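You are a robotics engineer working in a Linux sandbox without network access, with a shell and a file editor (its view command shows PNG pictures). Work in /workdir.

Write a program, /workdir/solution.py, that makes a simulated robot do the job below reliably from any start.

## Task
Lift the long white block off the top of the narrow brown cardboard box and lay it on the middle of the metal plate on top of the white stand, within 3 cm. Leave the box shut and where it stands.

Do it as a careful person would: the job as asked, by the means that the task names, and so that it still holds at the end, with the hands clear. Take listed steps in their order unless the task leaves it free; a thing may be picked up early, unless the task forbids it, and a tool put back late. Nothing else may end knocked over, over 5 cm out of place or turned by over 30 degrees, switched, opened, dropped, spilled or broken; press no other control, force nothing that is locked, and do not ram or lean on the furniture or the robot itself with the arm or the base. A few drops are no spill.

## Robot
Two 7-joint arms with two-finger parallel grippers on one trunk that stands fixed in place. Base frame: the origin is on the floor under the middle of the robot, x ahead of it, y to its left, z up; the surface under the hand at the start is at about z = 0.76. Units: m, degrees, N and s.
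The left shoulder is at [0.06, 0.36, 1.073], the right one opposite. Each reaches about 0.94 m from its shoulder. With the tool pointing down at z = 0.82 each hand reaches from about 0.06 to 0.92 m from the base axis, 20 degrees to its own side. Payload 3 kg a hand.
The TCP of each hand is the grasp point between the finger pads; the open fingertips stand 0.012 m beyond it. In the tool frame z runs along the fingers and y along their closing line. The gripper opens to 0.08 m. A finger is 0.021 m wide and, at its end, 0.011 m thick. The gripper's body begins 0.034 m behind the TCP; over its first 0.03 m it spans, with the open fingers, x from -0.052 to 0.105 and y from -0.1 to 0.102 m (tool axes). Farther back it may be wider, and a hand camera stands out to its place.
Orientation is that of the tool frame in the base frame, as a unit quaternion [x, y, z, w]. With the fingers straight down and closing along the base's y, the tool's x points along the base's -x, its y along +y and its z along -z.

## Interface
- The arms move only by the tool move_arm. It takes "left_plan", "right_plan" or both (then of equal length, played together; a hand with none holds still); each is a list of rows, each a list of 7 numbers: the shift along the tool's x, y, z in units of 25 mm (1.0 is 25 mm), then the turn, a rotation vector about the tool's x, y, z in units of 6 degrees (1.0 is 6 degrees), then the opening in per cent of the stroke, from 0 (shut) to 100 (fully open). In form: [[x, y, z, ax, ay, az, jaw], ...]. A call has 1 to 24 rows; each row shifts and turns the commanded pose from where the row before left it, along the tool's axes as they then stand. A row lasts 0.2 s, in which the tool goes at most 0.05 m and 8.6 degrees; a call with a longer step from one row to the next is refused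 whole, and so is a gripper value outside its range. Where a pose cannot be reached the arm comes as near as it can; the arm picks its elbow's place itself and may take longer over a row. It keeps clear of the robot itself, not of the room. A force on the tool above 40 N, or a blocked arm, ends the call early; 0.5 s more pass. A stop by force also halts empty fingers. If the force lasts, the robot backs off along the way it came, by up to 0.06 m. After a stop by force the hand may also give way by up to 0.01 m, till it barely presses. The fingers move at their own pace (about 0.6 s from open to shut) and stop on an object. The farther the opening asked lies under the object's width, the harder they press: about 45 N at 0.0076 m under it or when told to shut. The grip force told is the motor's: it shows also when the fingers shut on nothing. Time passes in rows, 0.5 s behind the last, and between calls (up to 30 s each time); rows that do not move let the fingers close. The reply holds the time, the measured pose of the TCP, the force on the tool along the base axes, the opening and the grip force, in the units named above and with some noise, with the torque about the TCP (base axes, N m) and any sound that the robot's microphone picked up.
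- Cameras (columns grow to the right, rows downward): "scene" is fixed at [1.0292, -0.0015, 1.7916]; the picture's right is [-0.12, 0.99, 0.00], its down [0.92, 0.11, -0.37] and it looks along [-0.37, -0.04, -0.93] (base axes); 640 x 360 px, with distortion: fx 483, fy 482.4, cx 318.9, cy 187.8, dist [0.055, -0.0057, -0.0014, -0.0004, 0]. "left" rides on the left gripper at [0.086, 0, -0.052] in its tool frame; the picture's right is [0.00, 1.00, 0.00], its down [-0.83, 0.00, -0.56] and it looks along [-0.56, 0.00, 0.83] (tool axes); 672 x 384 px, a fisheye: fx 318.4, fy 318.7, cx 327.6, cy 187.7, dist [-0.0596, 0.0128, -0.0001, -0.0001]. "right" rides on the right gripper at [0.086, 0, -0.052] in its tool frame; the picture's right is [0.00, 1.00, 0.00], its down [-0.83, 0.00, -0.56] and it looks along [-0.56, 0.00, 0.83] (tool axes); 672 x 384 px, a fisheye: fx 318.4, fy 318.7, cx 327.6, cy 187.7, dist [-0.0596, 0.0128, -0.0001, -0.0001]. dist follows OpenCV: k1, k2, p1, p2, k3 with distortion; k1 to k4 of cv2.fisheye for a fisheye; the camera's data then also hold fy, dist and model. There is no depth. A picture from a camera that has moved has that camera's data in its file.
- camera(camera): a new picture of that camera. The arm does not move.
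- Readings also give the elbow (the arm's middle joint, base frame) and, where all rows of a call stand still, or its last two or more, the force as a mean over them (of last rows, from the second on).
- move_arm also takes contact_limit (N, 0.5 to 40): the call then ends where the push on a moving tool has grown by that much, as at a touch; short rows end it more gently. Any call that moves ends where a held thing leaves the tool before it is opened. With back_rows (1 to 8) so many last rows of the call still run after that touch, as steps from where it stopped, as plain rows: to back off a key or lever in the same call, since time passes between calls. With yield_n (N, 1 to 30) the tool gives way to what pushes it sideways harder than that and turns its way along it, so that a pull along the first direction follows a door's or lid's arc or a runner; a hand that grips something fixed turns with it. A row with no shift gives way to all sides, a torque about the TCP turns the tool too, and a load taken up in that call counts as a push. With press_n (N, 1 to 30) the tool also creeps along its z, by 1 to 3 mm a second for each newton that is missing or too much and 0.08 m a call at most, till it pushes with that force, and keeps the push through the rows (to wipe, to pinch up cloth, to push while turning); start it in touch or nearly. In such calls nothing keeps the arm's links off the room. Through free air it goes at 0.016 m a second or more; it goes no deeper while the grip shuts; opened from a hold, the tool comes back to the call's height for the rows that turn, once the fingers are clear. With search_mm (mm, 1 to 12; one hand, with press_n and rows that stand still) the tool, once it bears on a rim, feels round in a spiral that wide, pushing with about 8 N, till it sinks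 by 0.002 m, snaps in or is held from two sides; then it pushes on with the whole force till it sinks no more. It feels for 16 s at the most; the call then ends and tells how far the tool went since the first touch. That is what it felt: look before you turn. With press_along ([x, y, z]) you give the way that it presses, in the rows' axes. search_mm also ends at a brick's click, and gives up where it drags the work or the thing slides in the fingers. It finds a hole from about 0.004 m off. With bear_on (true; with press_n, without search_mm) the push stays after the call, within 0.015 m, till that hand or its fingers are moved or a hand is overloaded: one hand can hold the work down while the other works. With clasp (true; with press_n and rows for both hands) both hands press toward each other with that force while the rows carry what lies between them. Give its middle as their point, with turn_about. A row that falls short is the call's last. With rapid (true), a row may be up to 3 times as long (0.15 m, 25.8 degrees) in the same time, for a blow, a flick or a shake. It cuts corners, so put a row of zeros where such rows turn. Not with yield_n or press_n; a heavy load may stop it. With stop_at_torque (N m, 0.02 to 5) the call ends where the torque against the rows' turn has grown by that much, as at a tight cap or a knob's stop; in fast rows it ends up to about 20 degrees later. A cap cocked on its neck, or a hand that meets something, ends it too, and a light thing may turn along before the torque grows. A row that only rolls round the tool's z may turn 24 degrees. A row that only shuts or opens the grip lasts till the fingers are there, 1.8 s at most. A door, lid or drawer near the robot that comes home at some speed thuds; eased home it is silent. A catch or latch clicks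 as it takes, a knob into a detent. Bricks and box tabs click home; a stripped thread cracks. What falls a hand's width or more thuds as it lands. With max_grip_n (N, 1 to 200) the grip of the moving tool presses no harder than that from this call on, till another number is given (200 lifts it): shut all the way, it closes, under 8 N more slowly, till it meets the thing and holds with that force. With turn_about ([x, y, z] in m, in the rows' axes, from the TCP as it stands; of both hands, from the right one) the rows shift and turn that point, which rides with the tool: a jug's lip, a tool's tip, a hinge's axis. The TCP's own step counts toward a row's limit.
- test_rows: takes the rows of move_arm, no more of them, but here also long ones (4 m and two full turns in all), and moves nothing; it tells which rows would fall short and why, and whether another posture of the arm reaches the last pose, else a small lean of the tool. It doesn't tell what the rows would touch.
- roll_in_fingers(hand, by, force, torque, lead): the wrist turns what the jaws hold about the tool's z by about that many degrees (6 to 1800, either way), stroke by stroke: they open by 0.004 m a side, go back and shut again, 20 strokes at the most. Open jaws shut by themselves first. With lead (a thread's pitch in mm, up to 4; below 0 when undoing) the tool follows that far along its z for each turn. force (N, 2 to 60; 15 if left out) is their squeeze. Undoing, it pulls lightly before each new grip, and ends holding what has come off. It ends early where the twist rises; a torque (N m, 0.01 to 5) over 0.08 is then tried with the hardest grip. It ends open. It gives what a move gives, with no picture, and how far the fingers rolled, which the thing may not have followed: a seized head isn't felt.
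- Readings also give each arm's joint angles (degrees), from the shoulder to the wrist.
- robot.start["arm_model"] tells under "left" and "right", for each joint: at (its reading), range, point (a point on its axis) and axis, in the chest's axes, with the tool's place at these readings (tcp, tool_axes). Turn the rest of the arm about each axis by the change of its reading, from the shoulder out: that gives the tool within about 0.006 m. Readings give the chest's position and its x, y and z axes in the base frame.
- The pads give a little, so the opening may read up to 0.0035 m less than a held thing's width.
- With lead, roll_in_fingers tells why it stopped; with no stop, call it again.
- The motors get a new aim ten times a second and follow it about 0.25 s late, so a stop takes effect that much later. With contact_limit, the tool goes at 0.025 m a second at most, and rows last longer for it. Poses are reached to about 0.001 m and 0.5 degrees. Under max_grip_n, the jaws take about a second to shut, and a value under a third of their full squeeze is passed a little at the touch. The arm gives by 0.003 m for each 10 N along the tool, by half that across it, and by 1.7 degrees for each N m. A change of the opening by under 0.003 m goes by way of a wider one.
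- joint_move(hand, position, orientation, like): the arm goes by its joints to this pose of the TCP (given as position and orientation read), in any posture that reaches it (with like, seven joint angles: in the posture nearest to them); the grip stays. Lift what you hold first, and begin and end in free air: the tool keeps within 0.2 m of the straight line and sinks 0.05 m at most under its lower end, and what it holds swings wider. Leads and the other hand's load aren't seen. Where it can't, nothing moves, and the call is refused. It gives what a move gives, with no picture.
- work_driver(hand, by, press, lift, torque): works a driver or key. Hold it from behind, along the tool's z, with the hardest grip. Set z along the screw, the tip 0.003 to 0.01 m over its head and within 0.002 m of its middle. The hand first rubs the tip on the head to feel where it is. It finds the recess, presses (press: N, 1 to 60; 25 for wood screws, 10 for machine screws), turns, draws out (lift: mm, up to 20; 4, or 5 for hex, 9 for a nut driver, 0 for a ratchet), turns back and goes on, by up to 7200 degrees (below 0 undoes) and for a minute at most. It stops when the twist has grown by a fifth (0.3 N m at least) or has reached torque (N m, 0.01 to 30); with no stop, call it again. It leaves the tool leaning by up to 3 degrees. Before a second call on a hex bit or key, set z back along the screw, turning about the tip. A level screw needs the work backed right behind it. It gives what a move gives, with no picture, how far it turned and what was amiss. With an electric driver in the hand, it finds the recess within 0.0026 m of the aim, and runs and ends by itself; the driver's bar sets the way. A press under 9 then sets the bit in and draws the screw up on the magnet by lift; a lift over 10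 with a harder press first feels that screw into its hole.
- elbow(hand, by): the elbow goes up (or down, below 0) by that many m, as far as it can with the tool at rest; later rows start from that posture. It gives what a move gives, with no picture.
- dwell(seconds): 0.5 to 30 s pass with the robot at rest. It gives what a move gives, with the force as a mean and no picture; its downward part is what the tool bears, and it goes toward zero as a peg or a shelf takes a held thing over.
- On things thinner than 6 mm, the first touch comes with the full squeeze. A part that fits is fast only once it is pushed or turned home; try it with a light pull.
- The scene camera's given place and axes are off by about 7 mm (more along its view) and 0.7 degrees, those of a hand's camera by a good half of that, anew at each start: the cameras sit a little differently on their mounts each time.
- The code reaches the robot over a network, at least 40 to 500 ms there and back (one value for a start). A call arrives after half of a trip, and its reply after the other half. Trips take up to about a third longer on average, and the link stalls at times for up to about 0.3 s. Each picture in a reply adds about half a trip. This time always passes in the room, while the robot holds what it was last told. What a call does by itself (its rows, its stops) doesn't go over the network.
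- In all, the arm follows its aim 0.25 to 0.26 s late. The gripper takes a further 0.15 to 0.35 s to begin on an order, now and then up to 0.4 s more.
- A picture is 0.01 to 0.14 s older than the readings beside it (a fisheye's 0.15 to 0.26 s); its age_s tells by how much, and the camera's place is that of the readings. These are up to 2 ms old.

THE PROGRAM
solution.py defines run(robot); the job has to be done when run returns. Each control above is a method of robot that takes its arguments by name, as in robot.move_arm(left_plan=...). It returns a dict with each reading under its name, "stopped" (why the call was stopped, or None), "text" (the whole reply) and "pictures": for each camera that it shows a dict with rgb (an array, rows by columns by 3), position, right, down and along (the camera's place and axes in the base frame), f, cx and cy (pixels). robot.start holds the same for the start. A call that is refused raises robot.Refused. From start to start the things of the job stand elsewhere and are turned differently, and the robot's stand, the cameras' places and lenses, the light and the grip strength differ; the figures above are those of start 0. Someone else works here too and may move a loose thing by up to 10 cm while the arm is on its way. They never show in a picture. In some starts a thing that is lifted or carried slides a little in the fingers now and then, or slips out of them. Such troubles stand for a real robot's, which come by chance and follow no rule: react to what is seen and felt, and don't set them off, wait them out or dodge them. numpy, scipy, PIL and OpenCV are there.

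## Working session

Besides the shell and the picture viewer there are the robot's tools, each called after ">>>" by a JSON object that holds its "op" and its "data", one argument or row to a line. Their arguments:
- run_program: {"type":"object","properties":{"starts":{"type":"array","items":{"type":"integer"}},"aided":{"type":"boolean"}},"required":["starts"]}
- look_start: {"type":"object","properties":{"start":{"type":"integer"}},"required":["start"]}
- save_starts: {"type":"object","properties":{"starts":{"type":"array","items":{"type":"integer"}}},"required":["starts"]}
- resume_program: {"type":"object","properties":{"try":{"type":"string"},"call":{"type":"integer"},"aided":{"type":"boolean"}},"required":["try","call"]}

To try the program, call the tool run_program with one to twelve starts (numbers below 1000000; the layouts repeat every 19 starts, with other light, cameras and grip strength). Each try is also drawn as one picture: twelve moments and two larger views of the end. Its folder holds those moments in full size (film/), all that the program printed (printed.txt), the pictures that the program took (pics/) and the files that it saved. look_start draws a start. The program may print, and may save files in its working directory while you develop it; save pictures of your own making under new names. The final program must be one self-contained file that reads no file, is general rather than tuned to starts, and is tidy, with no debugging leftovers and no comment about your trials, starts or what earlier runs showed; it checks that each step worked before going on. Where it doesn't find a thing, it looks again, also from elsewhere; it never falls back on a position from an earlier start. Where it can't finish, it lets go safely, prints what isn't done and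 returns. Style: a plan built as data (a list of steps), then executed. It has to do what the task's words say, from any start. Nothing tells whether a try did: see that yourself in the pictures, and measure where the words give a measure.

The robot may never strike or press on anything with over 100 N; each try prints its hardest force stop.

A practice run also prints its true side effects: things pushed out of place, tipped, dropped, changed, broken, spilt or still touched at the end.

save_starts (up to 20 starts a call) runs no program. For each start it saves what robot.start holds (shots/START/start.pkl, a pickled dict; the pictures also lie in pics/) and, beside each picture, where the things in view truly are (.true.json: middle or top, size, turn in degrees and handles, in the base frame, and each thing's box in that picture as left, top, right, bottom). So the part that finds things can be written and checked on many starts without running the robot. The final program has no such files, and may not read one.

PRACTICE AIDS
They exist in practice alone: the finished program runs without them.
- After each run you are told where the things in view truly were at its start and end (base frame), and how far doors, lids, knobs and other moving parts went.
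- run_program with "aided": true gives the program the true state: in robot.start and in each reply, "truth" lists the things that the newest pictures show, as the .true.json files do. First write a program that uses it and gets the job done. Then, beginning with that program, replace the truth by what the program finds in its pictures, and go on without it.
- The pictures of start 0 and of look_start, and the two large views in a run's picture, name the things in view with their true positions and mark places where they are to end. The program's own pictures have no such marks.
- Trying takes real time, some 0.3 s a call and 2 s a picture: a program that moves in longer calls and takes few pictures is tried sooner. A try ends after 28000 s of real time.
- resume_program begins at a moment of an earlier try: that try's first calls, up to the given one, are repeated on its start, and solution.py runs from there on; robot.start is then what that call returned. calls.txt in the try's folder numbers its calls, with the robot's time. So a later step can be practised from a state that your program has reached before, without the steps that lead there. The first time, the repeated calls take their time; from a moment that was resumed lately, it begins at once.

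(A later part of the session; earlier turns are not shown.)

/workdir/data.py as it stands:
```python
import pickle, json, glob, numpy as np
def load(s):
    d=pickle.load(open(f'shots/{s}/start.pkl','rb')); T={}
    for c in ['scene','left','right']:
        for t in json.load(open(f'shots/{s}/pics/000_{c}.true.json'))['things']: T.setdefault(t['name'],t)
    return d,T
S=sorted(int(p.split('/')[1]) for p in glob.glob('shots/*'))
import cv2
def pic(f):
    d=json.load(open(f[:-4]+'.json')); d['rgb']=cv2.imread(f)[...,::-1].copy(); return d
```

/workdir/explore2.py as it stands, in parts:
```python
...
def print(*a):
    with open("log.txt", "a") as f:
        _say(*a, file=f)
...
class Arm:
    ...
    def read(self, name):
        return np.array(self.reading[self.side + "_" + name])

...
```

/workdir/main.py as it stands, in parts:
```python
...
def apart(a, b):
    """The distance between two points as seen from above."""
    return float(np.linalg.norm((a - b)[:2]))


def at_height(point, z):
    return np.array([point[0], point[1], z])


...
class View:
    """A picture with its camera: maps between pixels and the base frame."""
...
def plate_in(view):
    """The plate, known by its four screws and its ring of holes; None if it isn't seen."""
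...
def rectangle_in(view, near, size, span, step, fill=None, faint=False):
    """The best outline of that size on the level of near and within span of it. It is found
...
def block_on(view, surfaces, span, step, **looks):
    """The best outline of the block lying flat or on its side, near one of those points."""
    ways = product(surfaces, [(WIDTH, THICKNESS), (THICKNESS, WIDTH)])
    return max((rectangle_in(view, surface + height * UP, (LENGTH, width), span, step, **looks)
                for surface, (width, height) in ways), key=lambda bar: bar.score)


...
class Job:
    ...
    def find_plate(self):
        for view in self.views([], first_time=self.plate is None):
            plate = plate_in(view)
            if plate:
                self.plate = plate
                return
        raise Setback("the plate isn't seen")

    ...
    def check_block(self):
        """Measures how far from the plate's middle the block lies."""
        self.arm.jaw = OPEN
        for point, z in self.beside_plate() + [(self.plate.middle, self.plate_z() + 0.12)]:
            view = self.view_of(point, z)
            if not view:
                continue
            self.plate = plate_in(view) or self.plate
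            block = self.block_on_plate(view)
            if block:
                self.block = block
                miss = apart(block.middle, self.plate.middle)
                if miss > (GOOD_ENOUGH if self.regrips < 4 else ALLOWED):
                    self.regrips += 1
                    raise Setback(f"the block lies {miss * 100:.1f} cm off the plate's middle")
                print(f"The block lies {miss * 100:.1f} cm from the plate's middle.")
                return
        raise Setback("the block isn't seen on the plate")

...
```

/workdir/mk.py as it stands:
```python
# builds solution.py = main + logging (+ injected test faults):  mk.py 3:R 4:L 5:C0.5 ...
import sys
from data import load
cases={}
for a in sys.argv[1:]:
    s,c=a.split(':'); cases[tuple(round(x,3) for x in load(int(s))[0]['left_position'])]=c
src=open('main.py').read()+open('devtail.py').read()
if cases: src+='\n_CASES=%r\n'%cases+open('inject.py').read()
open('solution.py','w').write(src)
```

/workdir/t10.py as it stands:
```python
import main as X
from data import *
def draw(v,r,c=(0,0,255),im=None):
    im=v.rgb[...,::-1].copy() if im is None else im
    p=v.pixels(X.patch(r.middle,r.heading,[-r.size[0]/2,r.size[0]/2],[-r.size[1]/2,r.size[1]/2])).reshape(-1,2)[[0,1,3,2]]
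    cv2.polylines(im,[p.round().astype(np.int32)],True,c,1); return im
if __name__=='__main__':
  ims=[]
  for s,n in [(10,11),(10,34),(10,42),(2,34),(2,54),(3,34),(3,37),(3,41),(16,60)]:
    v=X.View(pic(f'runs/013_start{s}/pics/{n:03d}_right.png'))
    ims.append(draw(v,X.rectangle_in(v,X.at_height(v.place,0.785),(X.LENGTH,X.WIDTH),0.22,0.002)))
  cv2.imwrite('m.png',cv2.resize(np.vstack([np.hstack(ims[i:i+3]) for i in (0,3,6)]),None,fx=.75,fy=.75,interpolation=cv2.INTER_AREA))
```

>>> {"op": "run_program", "data": {
  "starts": [2,1,7,8,9,11],
  "aided": true
}}

```text
start 2: the program ran to its end; ended at 66 s after 44 calls; force stops 0; side effects: none; picture: runs/021_start2/film.png
truly, at the start (base frame, m): white block middle [0.618, 0.079, 0.883]; mounting plate top [0.9, -0.14, 0.928], turned -90.0 degrees; cardboard box lid middle [0.661, 0.055, 0.874], turned to -0.0 degrees (shut 0.0, open 150.0); flat usb plug middle [0.516, 0.356, 0.764], turned -5.0 degrees; cardboard box middle [0.657, 0.055, 0.816], turned -93.0 degrees; usb lead middle [0.666, 0.204, 0.764]; data plug middle [0.612, 0.356, 0.764], turned 30.0 degrees; yellow sticky flag middle [0.599, -0.169, 0.779], turned 178.0 degrees; yellow sticky flag middle [0.535, -0.152, 0.777], turned 85.0 degrees
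truly, at the end (base frame, m): white block middle [0.895, -0.138, 0.936]; mounting plate top [0.9, -0.14, 0.928], turned -90.0 degrees; yellow sticky flag middle [0.599, -0.169, 0.779], turned 178.0 degrees; yellow sticky flag middle [0.535, -0.152, 0.777], turned 85.0 degrees; black board middle [0.634, -0.176, 0.768], turned -92.0 degrees; cardboard box lid middle [0.661, 0.055, 0.874], turned to -0.0 degrees (shut 0.0, open 150.0); yellow sticky flag middle [0.574, -0.418, 0.76], turned 138.0 degrees; control box power switch middle [0.802, -0.186, 0.796], turned to 9.0 degrees (shut -9.0, open 9.0); clear button middle [0.802, -0.162, 0.796], slid to -0.0 (shut 0.0, open 0.002); home button middle [0.802, -0.14, 0.797], slid to -0.0 (shut 0.0, open 0.002); self test button middle [0.802, -0.116, 0.798], slid to -0.0 (shut 0.0, open 0.002)
truly, parts that move: cardboard box lid turns from 0 (shut) to 150 (open) degrees: -0 at the start, -0 to -0 on the way, -0 at the end; self test button slides from 0 (shut) to 2 (open) mm: -0 at the start, -0 to -0 on the way, -0 at the end; home button slides from 0 (shut) to 2 (open) mm: -0 at the start, -0 to -0 on the way, -0 at the end; clear button slides from 0 (shut) to 2 (open) mm: -0 at the start, -0 to -0 on the way, -0 at the end; control box power switch turns from -9 (shut) to 9 (open) degrees: 9 at the start, 9 to 9 on the way, 9 at the end
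Could not get over the block: the block isn't there any more.
The block lies 0.1 cm from the plate's middle.
Done.

start 1: the program ran to its end; ended at 84 s after 65 calls; force stops 0; side effects: none; picture: runs/021_start1/film.png
truly, at the start (base frame, m): white block middle [0.615, 0.084, 0.883]; mounting plate top [0.9, -0.09, 0.928], turned -90.0 degrees; cardboard box lid middle [0.661, 0.105, 0.874], turned to -0.0 degrees (shut 0.0, open 150.0); cardboard box middle [0.657, 0.105, 0.816], turned -93.0 degrees; usb lead middle [0.666, 0.254, 0.764]; yellow sticky flag middle [0.535, -0.102, 0.777], turned 85.0 degrees; yellow sticky flag middle [0.599, -0.119, 0.779], turned 178.0 degrees; black board middle [0.634, -0.127, 0.768], turned -92.0 degrees; data lead middle [0.767, 0.192, 0.766]; yellow sticky flag middle [0.574, -0.368, 0.76], turned 138.0 degrees
truly, at the end (base frame, m): white block middle [0.894, -0.088, 0.936]; mounting plate top [0.9, -0.09, 0.928], turned -90.0 degrees; yellow sticky flag middle [0.599, -0.119, 0.779], turned 178.0 degrees; yellow sticky flag middle [0.535, -0.102, 0.777], turned 85.0 degrees; black board middle [0.634, -0.127, 0.768], turned -92.0 degrees; yellow sticky flag middle [0.574, -0.368, 0.76], turned 138.0 degrees; small screwdriver middle [0.613, -0.444, 0.767], turned -53.0 degrees; control box power switch middle [0.802, -0.137, 0.796], turned to 9.0 degrees (shut -9.0, open 9.0); clear button middle [0.802, -0.112, 0.796], slid to -0.0 (shut 0.0, open 0.002); flat usb plug middle [0.516, 0.406, 0.764], turned -5.0 degrees
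truly, parts that move: cardboard box lid turns from 0 (shut) to 150 (open) degrees: -0 at the start, -0 to -0 on the way, -0 at the end; self test button slides from 0 (shut) to 2 (open) mm: -0 at the start, -0 to -0 on the way, -0 at the end; home button slides from 0 (shut) to 2 (open) mm: -0 at the start, -0 to -0 on the way, -0 at the end; clear button slides from 0 (shut) to 2 (open) mm: -0 at the start, -0 to -0 on the way, -0 at the end; control box power switch turns from -9 (shut) to 9 (open) degrees: 9 at the start, 9 to 9 on the way, 9 at the end
Could not get over the block: the block isn't there any more.
Could not lift the block: stopped in row 5 (right hand): the held thing left the tool; the commanded pose is now the measured one.
The block lies 0.1 cm from the plate's middle.
Done.

start 7: the program ran to its end; ended at 60 s after 41 calls; force stops 0; side effects: none; picture: runs/021_start7/film.png
truly, at the start (base frame, m): white block middle [0.706, 0.034, 0.883]; mounting plate top [0.9, -0.14, 0.928], turned -90.0 degrees; cardboard box lid middle [0.661, 0.055, 0.874], turned to -0.0 degrees (shut 0.0, open 150.0); yellow sticky flag middle [0.599, -0.169, 0.779], turned 178.0 degrees; yellow sticky flag middle [0.535, -0.152, 0.777], turned 85.0 degrees; black board middle [0.634, -0.177, 0.768], turned -92.0 degrees; cardboard box middle [0.657, 0.055, 0.816], turned -93.0 degrees; usb lead middle [0.666, 0.204, 0.764]; yellow sticky flag middle [0.574, -0.418, 0.76], turned 138.0 degrees; data plug middle [0.612, 0.355, 0.764], turned 30.0 degrees; red stop knob middle [0.742, 0.47, 0.819], slid to 0.0 (shut 0.0, open 0.007); data lead middle [0.767, 0.142, 0.766]; jog button middle [0.68, 0.47, 0.803], slid to -0.0 (shut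 0.0, open 0.003); small screwdriver middle [0.613, -0.494, 0.767], turned -53.0 degrees; flat usb plug middle [0.516, 0.356, 0.764], turned -5.0 degrees
truly, at the end (base frame, m): white block middle [0.897, -0.138, 0.936]; mounting plate top [0.9, -0.14, 0.928], turned -90.0 degrees; yellow sticky flag middle [0.599, -0.169, 0.779], turned 178.0 degrees; yellow sticky flag middle [0.535, -0.152, 0.777], turned 85.0 degrees; black board middle [0.634, -0.177, 0.768], turned -92.0 degrees; cardboard box lid middle [0.661, 0.055, 0.874], turned to -0.0 degrees (shut 0.0, open 150.0); yellow sticky flag middle [0.574, -0.418, 0.76], turned 138.0 degrees; control box power switch middle [0.802, -0.187, 0.796], turned to 9.0 degrees (shut -9.0, open 9.0); clear button middle [0.802, -0.162, 0.796], slid to -0.0 (shut 0.0, open 0.002); home button middle [0.802, -0.14, 0.797], slid to -0.0 (shut 0.0, open 0.002); self test button middle [0.802, -0.116, 0.798], slid to -0.0 (shut 0.0, open 0.002)
truly, parts that move: cardboard box lid turns from 0 (shut) to 150 (open) degrees: -0 at the start, -0 to -0 on the way, -0 at the end; red stop knob slides from 0 (shut) to 7 (open) mm: 0 at the start, 0 to 0 on the way, 0 at the end; jog button slides from 0 (shut) to 3 (open) mm: -0 at the start, -0 to -0 on the way, -0 at the end; control box power switch turns from -9 (shut) to 9 (open) degrees: 9 at the start, 9 to 9 on the way, 9 at the end; self test button slides from 0 (shut) to 2 (open) mm: -0 at the start, -0 to -0 on the way, -0 at the end; home button slides from 0 (shut) to 2 (open) mm: -0 at the start, -0 to -0 on the way, -0 at the end; clear button slides from 0 (shut) to 2 (open) mm: -0 at the start, -0 to -0 on the way, -0 at the end
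Could not get over the block: the block isn't there any more.
The block lies 0.2 cm from the plate's middle.
Done.

start 8: the program ran to its end; ended at 63 s after 44 calls; force stops 0; side effects: none; picture: runs/021_start8/film.png
truly, at the start (base frame, m): white block middle [0.676, 0.085, 0.883]; mounting plate top [0.9, -0.09, 0.928], turned -90.0 degrees; cardboard box lid middle [0.661, 0.105, 0.874], turned to -0.0 degrees (shut 0.0, open 150.0); cardboard box middle [0.657, 0.105, 0.816], turned -93.0 degrees; yellow sticky flag middle [0.574, -0.368, 0.76], turned 138.0 degrees; usb lead middle [0.666, 0.254, 0.764]; yellow sticky flag middle [0.599, -0.119, 0.779], turned 178.0 degrees; small screwdriver middle [0.613, -0.444, 0.767], turned -53.0 degrees; yellow sticky flag middle [0.535, -0.102, 0.777], turned 85.0 degrees; data lead middle [0.767, 0.193, 0.766]; black board middle [0.634, -0.126, 0.768], turned -92.0 degrees; driver bit middle [0.679, -0.448, 0.763], turned -88.0 degrees; sticky note pad middle [0.66, -0.489, 0.769], turned -70.0 degrees; data plug middle [0.612, 0.406, 0.764], turned 30.0 degrees; yellow jar lid middle [0.761, -0.544, 0.844], turned -90.0 degrees; yellow pencil middle [0.714, -0.476, 0.764], turned -92.0 degrees
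truly, at the end (base frame, m): white block middle [0.899, -0.086, 0.936]; mounting plate top [0.9, -0.09, 0.928], turned -90.0 degrees; yellow sticky flag middle [0.599, -0.119, 0.779], turned 178.0 degrees; yellow sticky flag middle [0.535, -0.102, 0.777], turned 85.0 degrees; black board middle [0.634, -0.126, 0.768], turned -92.0 degrees; yellow sticky flag middle [0.574, -0.368, 0.76], turned 138.0 degrees; small screwdriver middle [0.613, -0.444, 0.767], turned -53.0 degrees; control box power switch middle [0.802, -0.136, 0.796], turned to 9.0 degrees (shut -9.0, open 9.0); flat usb plug middle [0.516, 0.406, 0.764], turned -5.0 degrees; clear button middle [0.802, -0.112, 0.796], slid to -0.0 (shut 0.0, open 0.002)
truly, parts that move: cardboard box lid turns from 0 (shut) to 150 (open) degrees: -0 at the start, -0 to -0 on the way, -0 at the end; control box power switch turns from -9 (shut) to 9 (open) degrees: 9 at the start, 9 to 9 on the way, 9 at the end; self test button slides from 0 (shut) to 2 (open) mm: -0 at the start, -0 to -0 on the way, -0 at the end; home button slides from 0 (shut) to 2 (open) mm: -0 at the start, -0 to -0 on the way, -0 at the end; clear button slides from 0 (shut) to 2 (open) mm: -0 at the start, -0 to -0 on the way, -0 at the end
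Could not get over the block: the block isn't there any more.
The block lies 0.4 cm from the plate's middle.
Done.

start 9: the program ran to its end; ended at 53 s after 36 calls; force stops 0; side effects: none; picture: runs/021_start9/film.png
truly, at the start (base frame, m): white block middle [0.679, 0.002, 0.883]; mounting plate top [0.9, -0.19, 0.928], turned -90.0 degrees; cardboard box lid middle [0.661, 0.005, 0.874], turned to -0.0 degrees (shut 0.0, open 150.0); yellow sticky flag middle [0.574, -0.468, 0.76], turned 138.0 degrees; yellow sticky flag middle [0.599, -0.219, 0.779], turned 178.0 degrees; black board middle [0.634, -0.227, 0.768], turned -92.0 degrees; yellow sticky flag middle [0.535, -0.202, 0.777], turned 85.0 degrees; small screwdriver middle [0.613, -0.544, 0.767], turned -53.0 degrees; data plug middle [0.612, 0.305, 0.764], turned 30.0 degrees; flat usb plug middle [0.516, 0.306, 0.764], turned -5.0 degrees; usb lead middle [0.666, 0.154, 0.764]; driver bit middle [0.679, -0.549, 0.763], turned -88.0 degrees; jog button middle [0.68, 0.42, 0.803], slid to -0.0 (shut 0.0, open 0.003); yellow jar lid middle [0.761, -0.644, 0.844], turned -90.0 degrees; red stop knob middle [0.742, 0.42, 0.819], slid to 0.0 (shut 0.0, open 0.007); control box power switch middle [0.802, -0.237, 0.796], turned to 9.0 degrees (shut -9.0, open 9.0)
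truly, at the end (base frame, m): white block middle [0.898, -0.187, 0.936]; mounting plate top [0.9, -0.19, 0.928], turned -90.0 degrees; yellow sticky flag middle [0.599, -0.219, 0.779], turned 178.0 degrees; yellow sticky flag middle [0.535, -0.202, 0.777], turned 85.0 degrees; cardboard box lid middle [0.661, 0.005, 0.874], turned to -0.0 degrees (shut 0.0, open 150.0); black board middle [0.634, -0.227, 0.768], turned -92.0 degrees; control box power switch middle [0.802, -0.237, 0.796], turned to 9.0 degrees (shut -9.0, open 9.0); clear button middle [0.802, -0.212, 0.796], slid to -0.0 (shut 0.0, open 0.002); home button middle [0.802, -0.19, 0.797], slid to -0.0 (shut 0.0, open 0.002); cardboard box middle [0.657, 0.005, 0.816], turned -93.0 degrees; self test button middle [0.802, -0.166, 0.798], slid to -0.0 (shut 0.0, open 0.002)
truly, parts that move: cardboard box lid turns from 0 (shut) to 150 (open) degrees: -0 at the start, -0 to -0 on the way, -0 at the end; jog button slides from 0 (shut) to 3 (open) mm: -0 at the start, -0 to -0 on the way, -0 at the end; red stop knob slides from 0 (shut) to 7 (open) mm: 0 at the start, 0 to 0 on the way, 0 at the end; control box power switch turns from -9 (shut) to 9 (open) degrees: 9 at the start, 9 to 9 on the way, 9 at the end; self test button slides from 0 (shut) to 2 (open) mm: -0 at the start, -0 to -0 on the way, -0 at the end; home button slides from 0 (shut) to 2 (open) mm: -0 at the start, -0 to -0 on the way, -0 at the end; clear button slides from 0 (shut) to 2 (open) mm: -0 at the start, -0 to -0 on the way, -0 at the end
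The block lies 0.3 cm from the plate's middle.
Done.

start 11: the program ran to its end; ended at 112 s after 70 calls; force stops 0; side effects: none; picture: runs/021_start11/film.png
truly, at the start (base frame, m): white block middle [0.634, 0.188, 0.883]; mounting plate top [0.9, 0.01, 0.928], turned -90.0 degrees; cardboard box lid middle [0.661, 0.205, 0.874], turned to -0.0 degrees (shut 0.0, open 150.0); cardboard box middle [0.657, 0.205, 0.816], turned -93.0 degrees; yellow sticky flag middle [0.574, -0.268, 0.76], turned 138.0 degrees; flat usb plug middle [0.516, 0.506, 0.764], turned -5.0 degrees; yellow sticky flag middle [0.535, -0.002, 0.777], turned 85.0 degrees; yellow sticky flag middle [0.599, -0.019, 0.779], turned 178.0 degrees; usb lead middle [0.666, 0.354, 0.764]
truly, at the end (base frame, m): white block middle [0.899, 0.014, 0.936]; mounting plate top [0.9, 0.01, 0.928], turned -90.0 degrees; cardboard box lid middle [0.661, 0.205, 0.874], turned to -0.0 degrees (shut 0.0, open 150.0); cardboard box middle [0.657, 0.205, 0.816], turned -93.0 degrees; usb lead middle [0.666, 0.354, 0.764]; data lead middle [0.767, 0.293, 0.766]; eraser middle [0.5, -0.47, 0.766], turned -110.0 degrees; yellow sticky flag middle [0.535, -0.002, 0.777], turned 85.0 degrees
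truly, parts that move: cardboard box lid turns from 0 (shut) to 150 (open) degrees: -0 at the start, -0 to -0 on the way, -0 at the end; self test button slides from 0 (shut) to 2 (open) mm: -0 at the start, -0 to -0 on the way, -0 at the end; home button slides from 0 (shut) to 2 (open) mm: -0 at the start, -0 to -0 on the way, -0 at the end; clear button slides from 0 (shut) to 2 (open) mm: -0 at the start, -0 to -0 on the way, -0 at the end; control box power switch turns from -9 (shut) to 9 (open) degrees: 9 at the start, 9 to 9 on the way, 9 at the end
Could not check where it lies: the block isn't seen on the plate.
The block lies 0.7 cm from the plate's middle.
Done.
```

```bash
cd /workdir; sed -n '/^lay/,$p' runs/021_start11/log.txt | grep -v "   mv" | cut -c1-170; grep -A5 "^measure the plate" runs/021_start11/log.txt | grep Seen; cat > t19.py <<'E'
import main as X
from data import *
import t10
ims=[]
fs=sorted(glob.glob('runs/021_start11/pics/*left.png')); print([f[-12:-9] for f in fs])
t=open('runs/021_start11/log.txt').read()
for f in fs[6:12]:
    v=X.View(pic(f)); p=X.plate_in(v); out=[f[-12:], v.place.round(2), p and (p.middle.round(3),round(p.score,1))]
    for z in (0.922,0.928,0.934,0.94):
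        b=X.block_on(v,[np.array([0.86,0.01,z])],0.09,0.001,fill=X.colourless); out.append(round(b.score,2))
    print(*out); ims.append(v.rgb[...,::-1])
cv2.imwrite('m.png',cv2.resize(np.vstack([np.hstack(ims[:3]),np.hstack(ims[3:6])]),None,fx=.75,fy=.75,interpolation=cv2.INTER_AREA))
E
python3 t19.py
```

```text
lay the block on the plate
check where it lies
   camera {'camera': 'left'} [([0.897, 0.01, 0.936], 0.944)]
   camera {'camera': 'left'} [([0.897, 0.01, 0.936], 0.944)]
   camera {'camera': 'left'} [([0.897, 0.01, 0.936], 0.944)]
  !! Setback("the block isn't seen on the plate")
  -> Seen(middle=array([0.6336, 0.1936, 0.8817]), heading=177.835205078125, size=(0.117, 0.024339612938097138), score=13) 
find the block
   camera {'camera': 'scene'} [([0.897, 0.01, 0.936], 0.944)]
   camera {'camera': 'left'} [([0.897, 0.01, 0.936], 0.944)]
   camera {'camera': 'scene'} [([0.897, 0.01, 0.936], 0.944)]
   camera {'camera': 'left'} [([0.897, 0.01, 0.936], 0.944)]
  -> Seen(middle=array([0.8993, 0.0192, 0.9361]), heading=-24.0, size=(0.117, 0.024), score=0.891924262046814) 
measure the block
  -> Seen(middle=array([0.8993, 0.0192, 0.9361]), heading=-24.0, size=(0.117, 0.024), score=0.891924262046814) 
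make room to grip it
get over the block
   camera {'camera': 'left'} [([0.897, 0.01, 0.936], 0.944)]
  -> Seen(middle=array([0.8993, 0.0192, 0.9361]), heading=-24.0, size=(0.117, 0.024), score=0.891924262046814) 
reach the block
grip the block
lift the block
   camera {'camera': 'left'} [([0.902, 0.02, 0.967], 0.975)]
  -> held [ 0.0078 -0.0008] sag 0.0000 zerr -0.00879074227193044
carry the block
lay the block on the plate
check where it lies
   camera {'camera': 'left'} [([0.899, 0.014, 0.936], 0.944)]
  -> Seen(middle=array([0.9008, 0.0196, 0.9322]), heading=-24.0, size=(0.117, 0.024), score=0.8408584594726562) 
withdraw
  -> Seen(middle=array([0.8974, 0.015 , 0.9195]), heading=0.22858058445999352, size=(0.18, 0.18), score=9.148841992148338)
  -> Seen(middle=array([0.6398, 0.1751, 0.9018]), heading=177.57272338867188, size=(0.117, 0.02507953988515729), score=15) 
['000', '007', '011', '016', '023', '032', '042', '045', '049', '053', '057', '063', '072', '082']
042_left.png [0.9  0.15 1.15] (array([0.897, 0.015, 0.912]), np.float64(5.6)) 0.87 0.86 0.72 0.56
045_left.png [ 0.81 -0.09  1.15] (array([0.898, 0.016, 0.917]), np.float64(7.7)) 0.37 0.32 0.39 0.68
049_left.png [0.89 0.01 1.14] (array([0.897, 0.015, 0.92 ]), np.float64(7.3)) 0.34 0.34 0.35 0.36
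053_left.png [0.84 0.03 1.18] (array([0.897, 0.014, 0.918]), np.float64(7.4)) 0.28 0.29 0.31 0.32
057_left.png [0.9  0.15 1.15] None 0.89 0.85 0.7 0.54
063_left.png [0.91 0.01 1.08] (array([0.897, 0.015, 0.919]), np.float64(6.6)) 0.36 0.37 0.35 0.35
```

View /workdir/m.png

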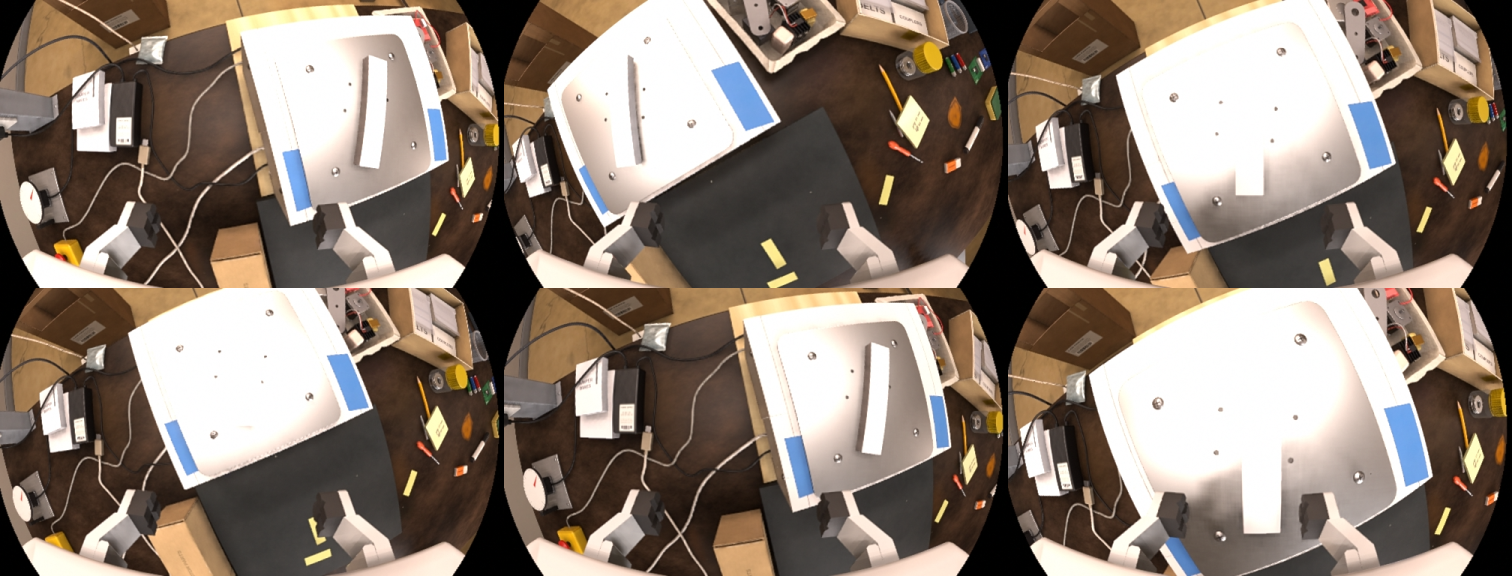

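```bash
cd /workdir; cat > t20.py <<'E'
import re,os
import main as X
from data import *
from multiprocessing import Pool
cv2.setNumThreads(1)
v=X.View(pic('runs/021_start11/pics/042_left.png')); p=X.plate_in(v); print(p)
print([(z,round(X.block_on(v,[np.array([0.857,0.015,z])],0.09,0.001,fill=X.colourless).score,2)) for z in (0.909,0.912,0.915,0.9195)])
def one(f):
    t=open(f).read(); d=os.path.dirname(f)
    fs=[p for p in sorted(glob.glob(d+'/pics/*.png')) if 'scene' not in p]; v=X.View(pic(fs[-1]))
    m=np.array(eval(re.findall(r'middle=array\((\[[^\]]*\])\), heading=\S+ size=\(0.18',t)[-1]))
    return [round(X.rectangle_in(v,m+[0,0,X.THICKNESS+dz],(X.LENGTH,X.WIDTH),0.02,0.001,fill=X.colourless).score,2) for dz in (-0.009,-0.006,-0.003,0,0.003,0.006,0.009,0.012)]
fs=[f for f in sorted(glob.glob('runs/01[12]*/log.txt'))+sorted(glob.glob('runs/021*/log.txt'))]
with Pool(2) as P: r=np.array(P.map(one,fs))
print(r.min(0),np.median(r,0),r.max(0))
E
python3 t20.py
```

```text
Seen(middle=array([0.8973249 , 0.01493168, 0.91167467]), heading=np.float64(-0.6974947554254509), size=(0.18, 0.18), score=np.float64(5.621486330864954))
[(0.909, 0.45), (0.912, 0.54), (0.915, 0.85), (0.9195, 0.87)]
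[0.38 0.42 0.65 0.83 0.84 0.69 0.64 0.54] [0.465 0.69  0.84  0.86  0.86  0.855 0.84  0.73 ] [0.85 0.86 0.88 0.88 0.89 0.89 0.88 0.83]
```

```bash
cd /workdir; python3 - <<'E'
s=open('main.py').read()
a='''            self.plate = plate_in(view) or self.plate
'''
b='''            plate = plate_in(view)
            if plate and apart(plate.middle, self.plate.middle) > 0.01:
                self.plate = plate._replace(middle=at_height(plate.middle, self.plate.middle[2]))
'''
assert s.count(a)==1
s=s.replace(a,b)
a='"""Measures how far from the plate\'s middle the block lies."""'
assert s.count(a)==1
s=s.replace(a,'"""Measures how far the block lies from the middle of the plate, which may have been moved."""')
open('main.py','w').write(s)
E
sed -n '/def hover_over_block/,/def grip_block/p;/def check_block/,/def withdraw/p' main.py; grep -n -i "truth\|open(\|debug\|start [0-9]" main.py; wc -l main.py; python3 mk.py 4:R6 14:L6 13:C0.75 && python3 -c "import solution"
```

```text
    def hover_over_block(self):
        """Looks once more from just over the block, and follows it if it has been moved."""
        arm = self.arm
        arm.jaw = AJAR
        for _ in range(3):
            before, heading = self.block, self.choose_grip().heading
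            hover = before.middle - 0.028 * axes_of(heading)[0] + 0.055 * UP
            hover[2] = max(hover[2], self.lowest_z(hover, heading))
            self.travel(hover, heading)
            block = self.block_in(arm.look(), before.middle, within=0.12)
            if not block and self.grip:  # an overturned block may not show from so near
                return
            if not block or abs(block.middle[2] - before.middle[2]) > 0.022:
                break
            self.block = block
            if apart(before.middle, block.middle) < 0.012:
                return
        raise Setback("the block isn't there any more")

    def reach_block(self):
        """Sinks, with a finger on each side of the block, till the fingertips touch."""
        arm, grip = self.arm, self.choose_grip()
        arm.go(at_height(grip.point, arm.position[2]), heading=grip.heading)
        top = self.block.middle[2] - (self.z_error or 0.0)
        if not arm.feel_down(top - 0.032):
            raise Setback("the fingers found nothing for the block to lie on")
        if arm.position[2] > top + (0.022 if self.z_error is None else 0.009):
            raise Setback("the hand met something over the block")
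        touch = arm.position[2]
        arm.go(at_height(grip.point, touch + 0.0015))
        self.grip = Grip(arm.position, grip.heading)

    def grip_block(self):
    def check_block(self):
        """Measures how far the block lies from the middle of the plate, which may have been moved."""
        self.arm.jaw = OPEN
        for point, z in self.beside_plate() + [(self.plate.middle, self.plate_z() + 0.12)]:
            view = self.view_of(point, z)
            if not view:
                continue
            plate = plate_in(view)
            if plate and apart(plate.middle, self.plate.middle) > 0.01:
                self.plate = plate._replace(middle=at_height(plate.middle, self.plate.middle[2]))
            block = self.block_on_plate(view)
            if block:
                self.block = block
                miss = apart(block.middle, self.plate.middle)
                if miss > (GOOD_ENOUGH if self.regrips < 4 else ALLOWED):
                    self.regrips += 1
                    raise Setback(f"the block lies {miss * 100:.1f} cm off the plate's middle")
                print(f"The block lies {miss * 100:.1f} cm from the plate's middle.")
                return
        raise Setback("the block isn't seen on the plate")

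    def withdraw(self):
825 main.py
```

>>> {"op": "run_program", "data": {
  "starts": [4,14,13],
  "aided": true
}}

```text
start 4: the program ran to its end; ended at 156 s after 75 calls; force stops 0; side effects: none; picture: runs/022_start4/film.png
truly, at the start (base frame, m): white block middle [0.627, -0.016, 0.883]; mounting plate top [0.9, -0.19, 0.928], turned -90.0 degrees; cardboard box lid middle [0.661, 0.005, 0.874], turned to -0.0 degrees (shut 0.0, open 150.0); cardboard box middle [0.657, 0.005, 0.816], turned -93.0 degrees; yellow sticky flag middle [0.599, -0.219, 0.779], turned 178.0 degrees; black board middle [0.634, -0.227, 0.768], turned -92.0 degrees; yellow sticky flag middle [0.535, -0.202, 0.777], turned 85.0 degrees; usb lead middle [0.666, 0.154, 0.764]; flat usb plug middle [0.516, 0.306, 0.764], turned -5.0 degrees; data plug middle [0.612, 0.305, 0.764], turned 30.0 degrees; yellow sticky flag middle [0.574, -0.468, 0.76], turned 138.0 degrees; data lead middle [0.767, 0.092, 0.766]; white stand middle [0.958, -0.195, 0.844], turned -90.0 degrees; control box middle [0.88, -0.198, 0.798], turned -90.0 degrees; small screwdriver middle [0.613, -0.544, 0.767], turned -53.0 degrees
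truly, at the end (base frame, m): white block middle [0.894, -0.189, 0.936]; mounting plate top [0.9, -0.19, 0.928], turned -90.0 degrees; yellow sticky flag middle [0.599, -0.219, 0.779], turned 178.0 degrees; yellow sticky flag middle [0.535, -0.202, 0.777], turned 85.0 degrees; cardboard box lid middle [0.661, 0.005, 0.874], turned to -0.0 degrees (shut 0.0, open 150.0); black board middle [0.634, -0.227, 0.768], turned -92.0 degrees; control box power switch middle [0.802, -0.237, 0.796], turned to 9.0 degrees (shut -9.0, open 9.0); clear button middle [0.802, -0.212, 0.796], slid to -0.0 (shut 0.0, open 0.002); home button middle [0.802, -0.19, 0.797], slid to -0.0 (shut 0.0, open 0.002); cardboard box middle [0.657, 0.005, 0.816], turned -93.0 degrees; self test button middle [0.802, -0.166, 0.798], slid to -0.0 (shut 0.0, open 0.002)
truly, parts that move: cardboard box lid turns from 0 (shut) to 150 (open) degrees: -0 at the start, -0 to -0 on the way, -0 at the end; self test button slides from 0 (shut) to 2 (open) mm: -0 at the start, -0 to -0 on the way, -0 at the end; home button slides from 0 (shut) to 2 (open) mm: -0 at the start, -0 to -0 on the way, -0 at the end; clear button slides from 0 (shut) to 2 (open) mm: -0 at the start, -0 to -0 on the way, -0 at the end; control box power switch turns from -9 (shut) to 9 (open) degrees: 9 at the start, 9 to 9 on the way, 9 at the end
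Could not carry the block: test release R6.
The block lies 0.3 cm from the plate's middle.
Done.

start 14: the program ran to its end; ended at 149 s after 79 calls; force stops 0; side effects: none; picture: runs/022_start14/film.png
truly, at the start (base frame, m): white block middle [0.662, 0.08, 0.883]; mounting plate top [0.95, -0.14, 0.928], turned -90.0 degrees; yellow sticky flag middle [0.585, -0.152, 0.777], turned 85.0 degrees; yellow sticky flag middle [0.649, -0.169, 0.779], turned 178.0 degrees; cardboard box lid middle [0.711, 0.055, 0.874], turned to -0.0 degrees (shut 0.0, open 150.0); black board middle [0.684, -0.176, 0.768], turned -92.0 degrees; yellow sticky flag middle [0.624, -0.418, 0.76], turned 138.0 degrees; flat usb plug middle [0.566, 0.356, 0.764], turned -5.0 degrees
truly, at the end (base frame, m): white block middle [0.945, -0.139, 0.936]; mounting plate top [0.95, -0.14, 0.928], turned -90.0 degrees; yellow sticky flag middle [0.585, -0.152, 0.777], turned 85.0 degrees; yellow sticky flag middle [0.649, -0.169, 0.779], turned 178.0 degrees; black board middle [0.684, -0.176, 0.768], turned -92.0 degrees; cardboard box lid middle [0.711, 0.055, 0.874], turned to -0.0 degrees (shut 0.0, open 150.0); yellow sticky flag middle [0.624, -0.418, 0.76], turned 138.0 degrees
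truly, parts that move: cardboard box lid turns from 0 (shut) to 150 (open) degrees: -0 at the start, -0 to -0 on the way, -0 at the end; self test button slides from 0 (shut) to 2 (open) mm: -0 at the start, -0 to -0 on the way, -0 at the end; home button slides from 0 (shut) to 2 (open) mm: -0 at the start, -0 to -0 on the way, -0 at the end; clear button slides from 0 (shut) to 2 (open) mm: -0 at the start, -0 to -0 on the way, -0 at the end; control box power switch turns from -9 (shut) to 9 (open) degrees: 9 at the start, 9 to 9 on the way, 9 at the end; jog button slides from 0 (shut) to 3 (open) mm: -0 at the start, -0 to -0 on the way, -0 at the end; red stop knob slides from 0 (shut) to 7 (open) mm: 0 at the start, 0 to 0 on the way, 0 at the end
Could not carry the block: test release L6.
The block lies 0.3 cm from the plate's middle.
Done.

start 13: the program ran to its end; ended at 99 s after 57 calls; force stops 0; side effects: none; picture: runs/022_start13/film.png
truly, at the start (base frame, m): white block middle [0.649, 0.174, 0.883]; mounting plate top [0.9, -0.04, 0.928], turned -90.0 degrees; cardboard box lid middle [0.661, 0.155, 0.874], turned to -0.0 degrees (shut 0.0, open 150.0); yellow sticky flag middle [0.599, -0.069, 0.779], turned 178.0 degrees; yellow sticky flag middle [0.535, -0.052, 0.777], turned 85.0 degrees; black board middle [0.634, -0.077, 0.768], turned -92.0 degrees; flat usb plug middle [0.516, 0.456, 0.764], turned -5.0 degrees; cardboard box middle [0.657, 0.155, 0.816], turned -93.0 degrees; yellow sticky flag middle [0.574, -0.318, 0.76], turned 138.0 degrees; usb lead middle [0.666, 0.304, 0.764]; data plug middle [0.612, 0.455, 0.764], turned 30.0 degrees; small screwdriver middle [0.613, -0.394, 0.767], turned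 -53.0 degrees
truly, at the end (base frame, m): white block middle [0.897, -0.041, 0.936]; mounting plate top [0.9, -0.04, 0.928], turned -90.0 degrees; yellow sticky flag middle [0.574, -0.318, 0.76], turned 138.0 degrees; yellow sticky flag middle [0.599, -0.069, 0.779], turned 178.0 degrees; small screwdriver middle [0.613, -0.394, 0.767], turned -53.0 degrees; yellow sticky flag middle [0.535, -0.052, 0.777], turned 85.0 degrees; black board middle [0.634, -0.077, 0.768], turned -92.0 degrees; driver bit middle [0.679, -0.399, 0.763], turned -88.0 degrees; yellow jar lid middle [0.761, -0.494, 0.844], turned -90.0 degrees; sticky note pad middle [0.66, -0.439, 0.769], turned -70.0 degrees; flat usb plug middle [0.516, 0.456, 0.764], turned -5.0 degrees
truly, parts that move: cardboard box lid turns from 0 (shut) to 150 (open) degrees: -0 at the start, -0 to -0 on the way, -0 at the end; self test button slides from 0 (shut) to 2 (open) mm: -0 at the start, -0 to -0 on the way, -0 at the end; home button slides from 0 (shut) to 2 (open) mm: -0 at the start, -0 to -0 on the way, -0 at the end; clear button slides from 0 (shut) to 2 (open) mm: -0 at the start, -0 to -0 on the way, -0 at the end; control box power switch turns from -9 (shut) to 9 (open) degrees: 9 at the start, 9 to 9 on the way, 9 at the end
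Could not carry the block: test release C0.75.
The block lies 0.2 cm from the plate's middle.
Done.
```

```bash
cd /workdir; cp main.py solution.py; cp main.py final_v2.py; md5sum solution.py; tail -5 solution.py
```

```text
a8549f83c860c7a440f0e599cce998b5  solution.py
                job.give_up()
                print("Not done: " + ", ".join(names[at:]) + ".")
                return
            at = names.index(step.again)
    print("Done.")
```

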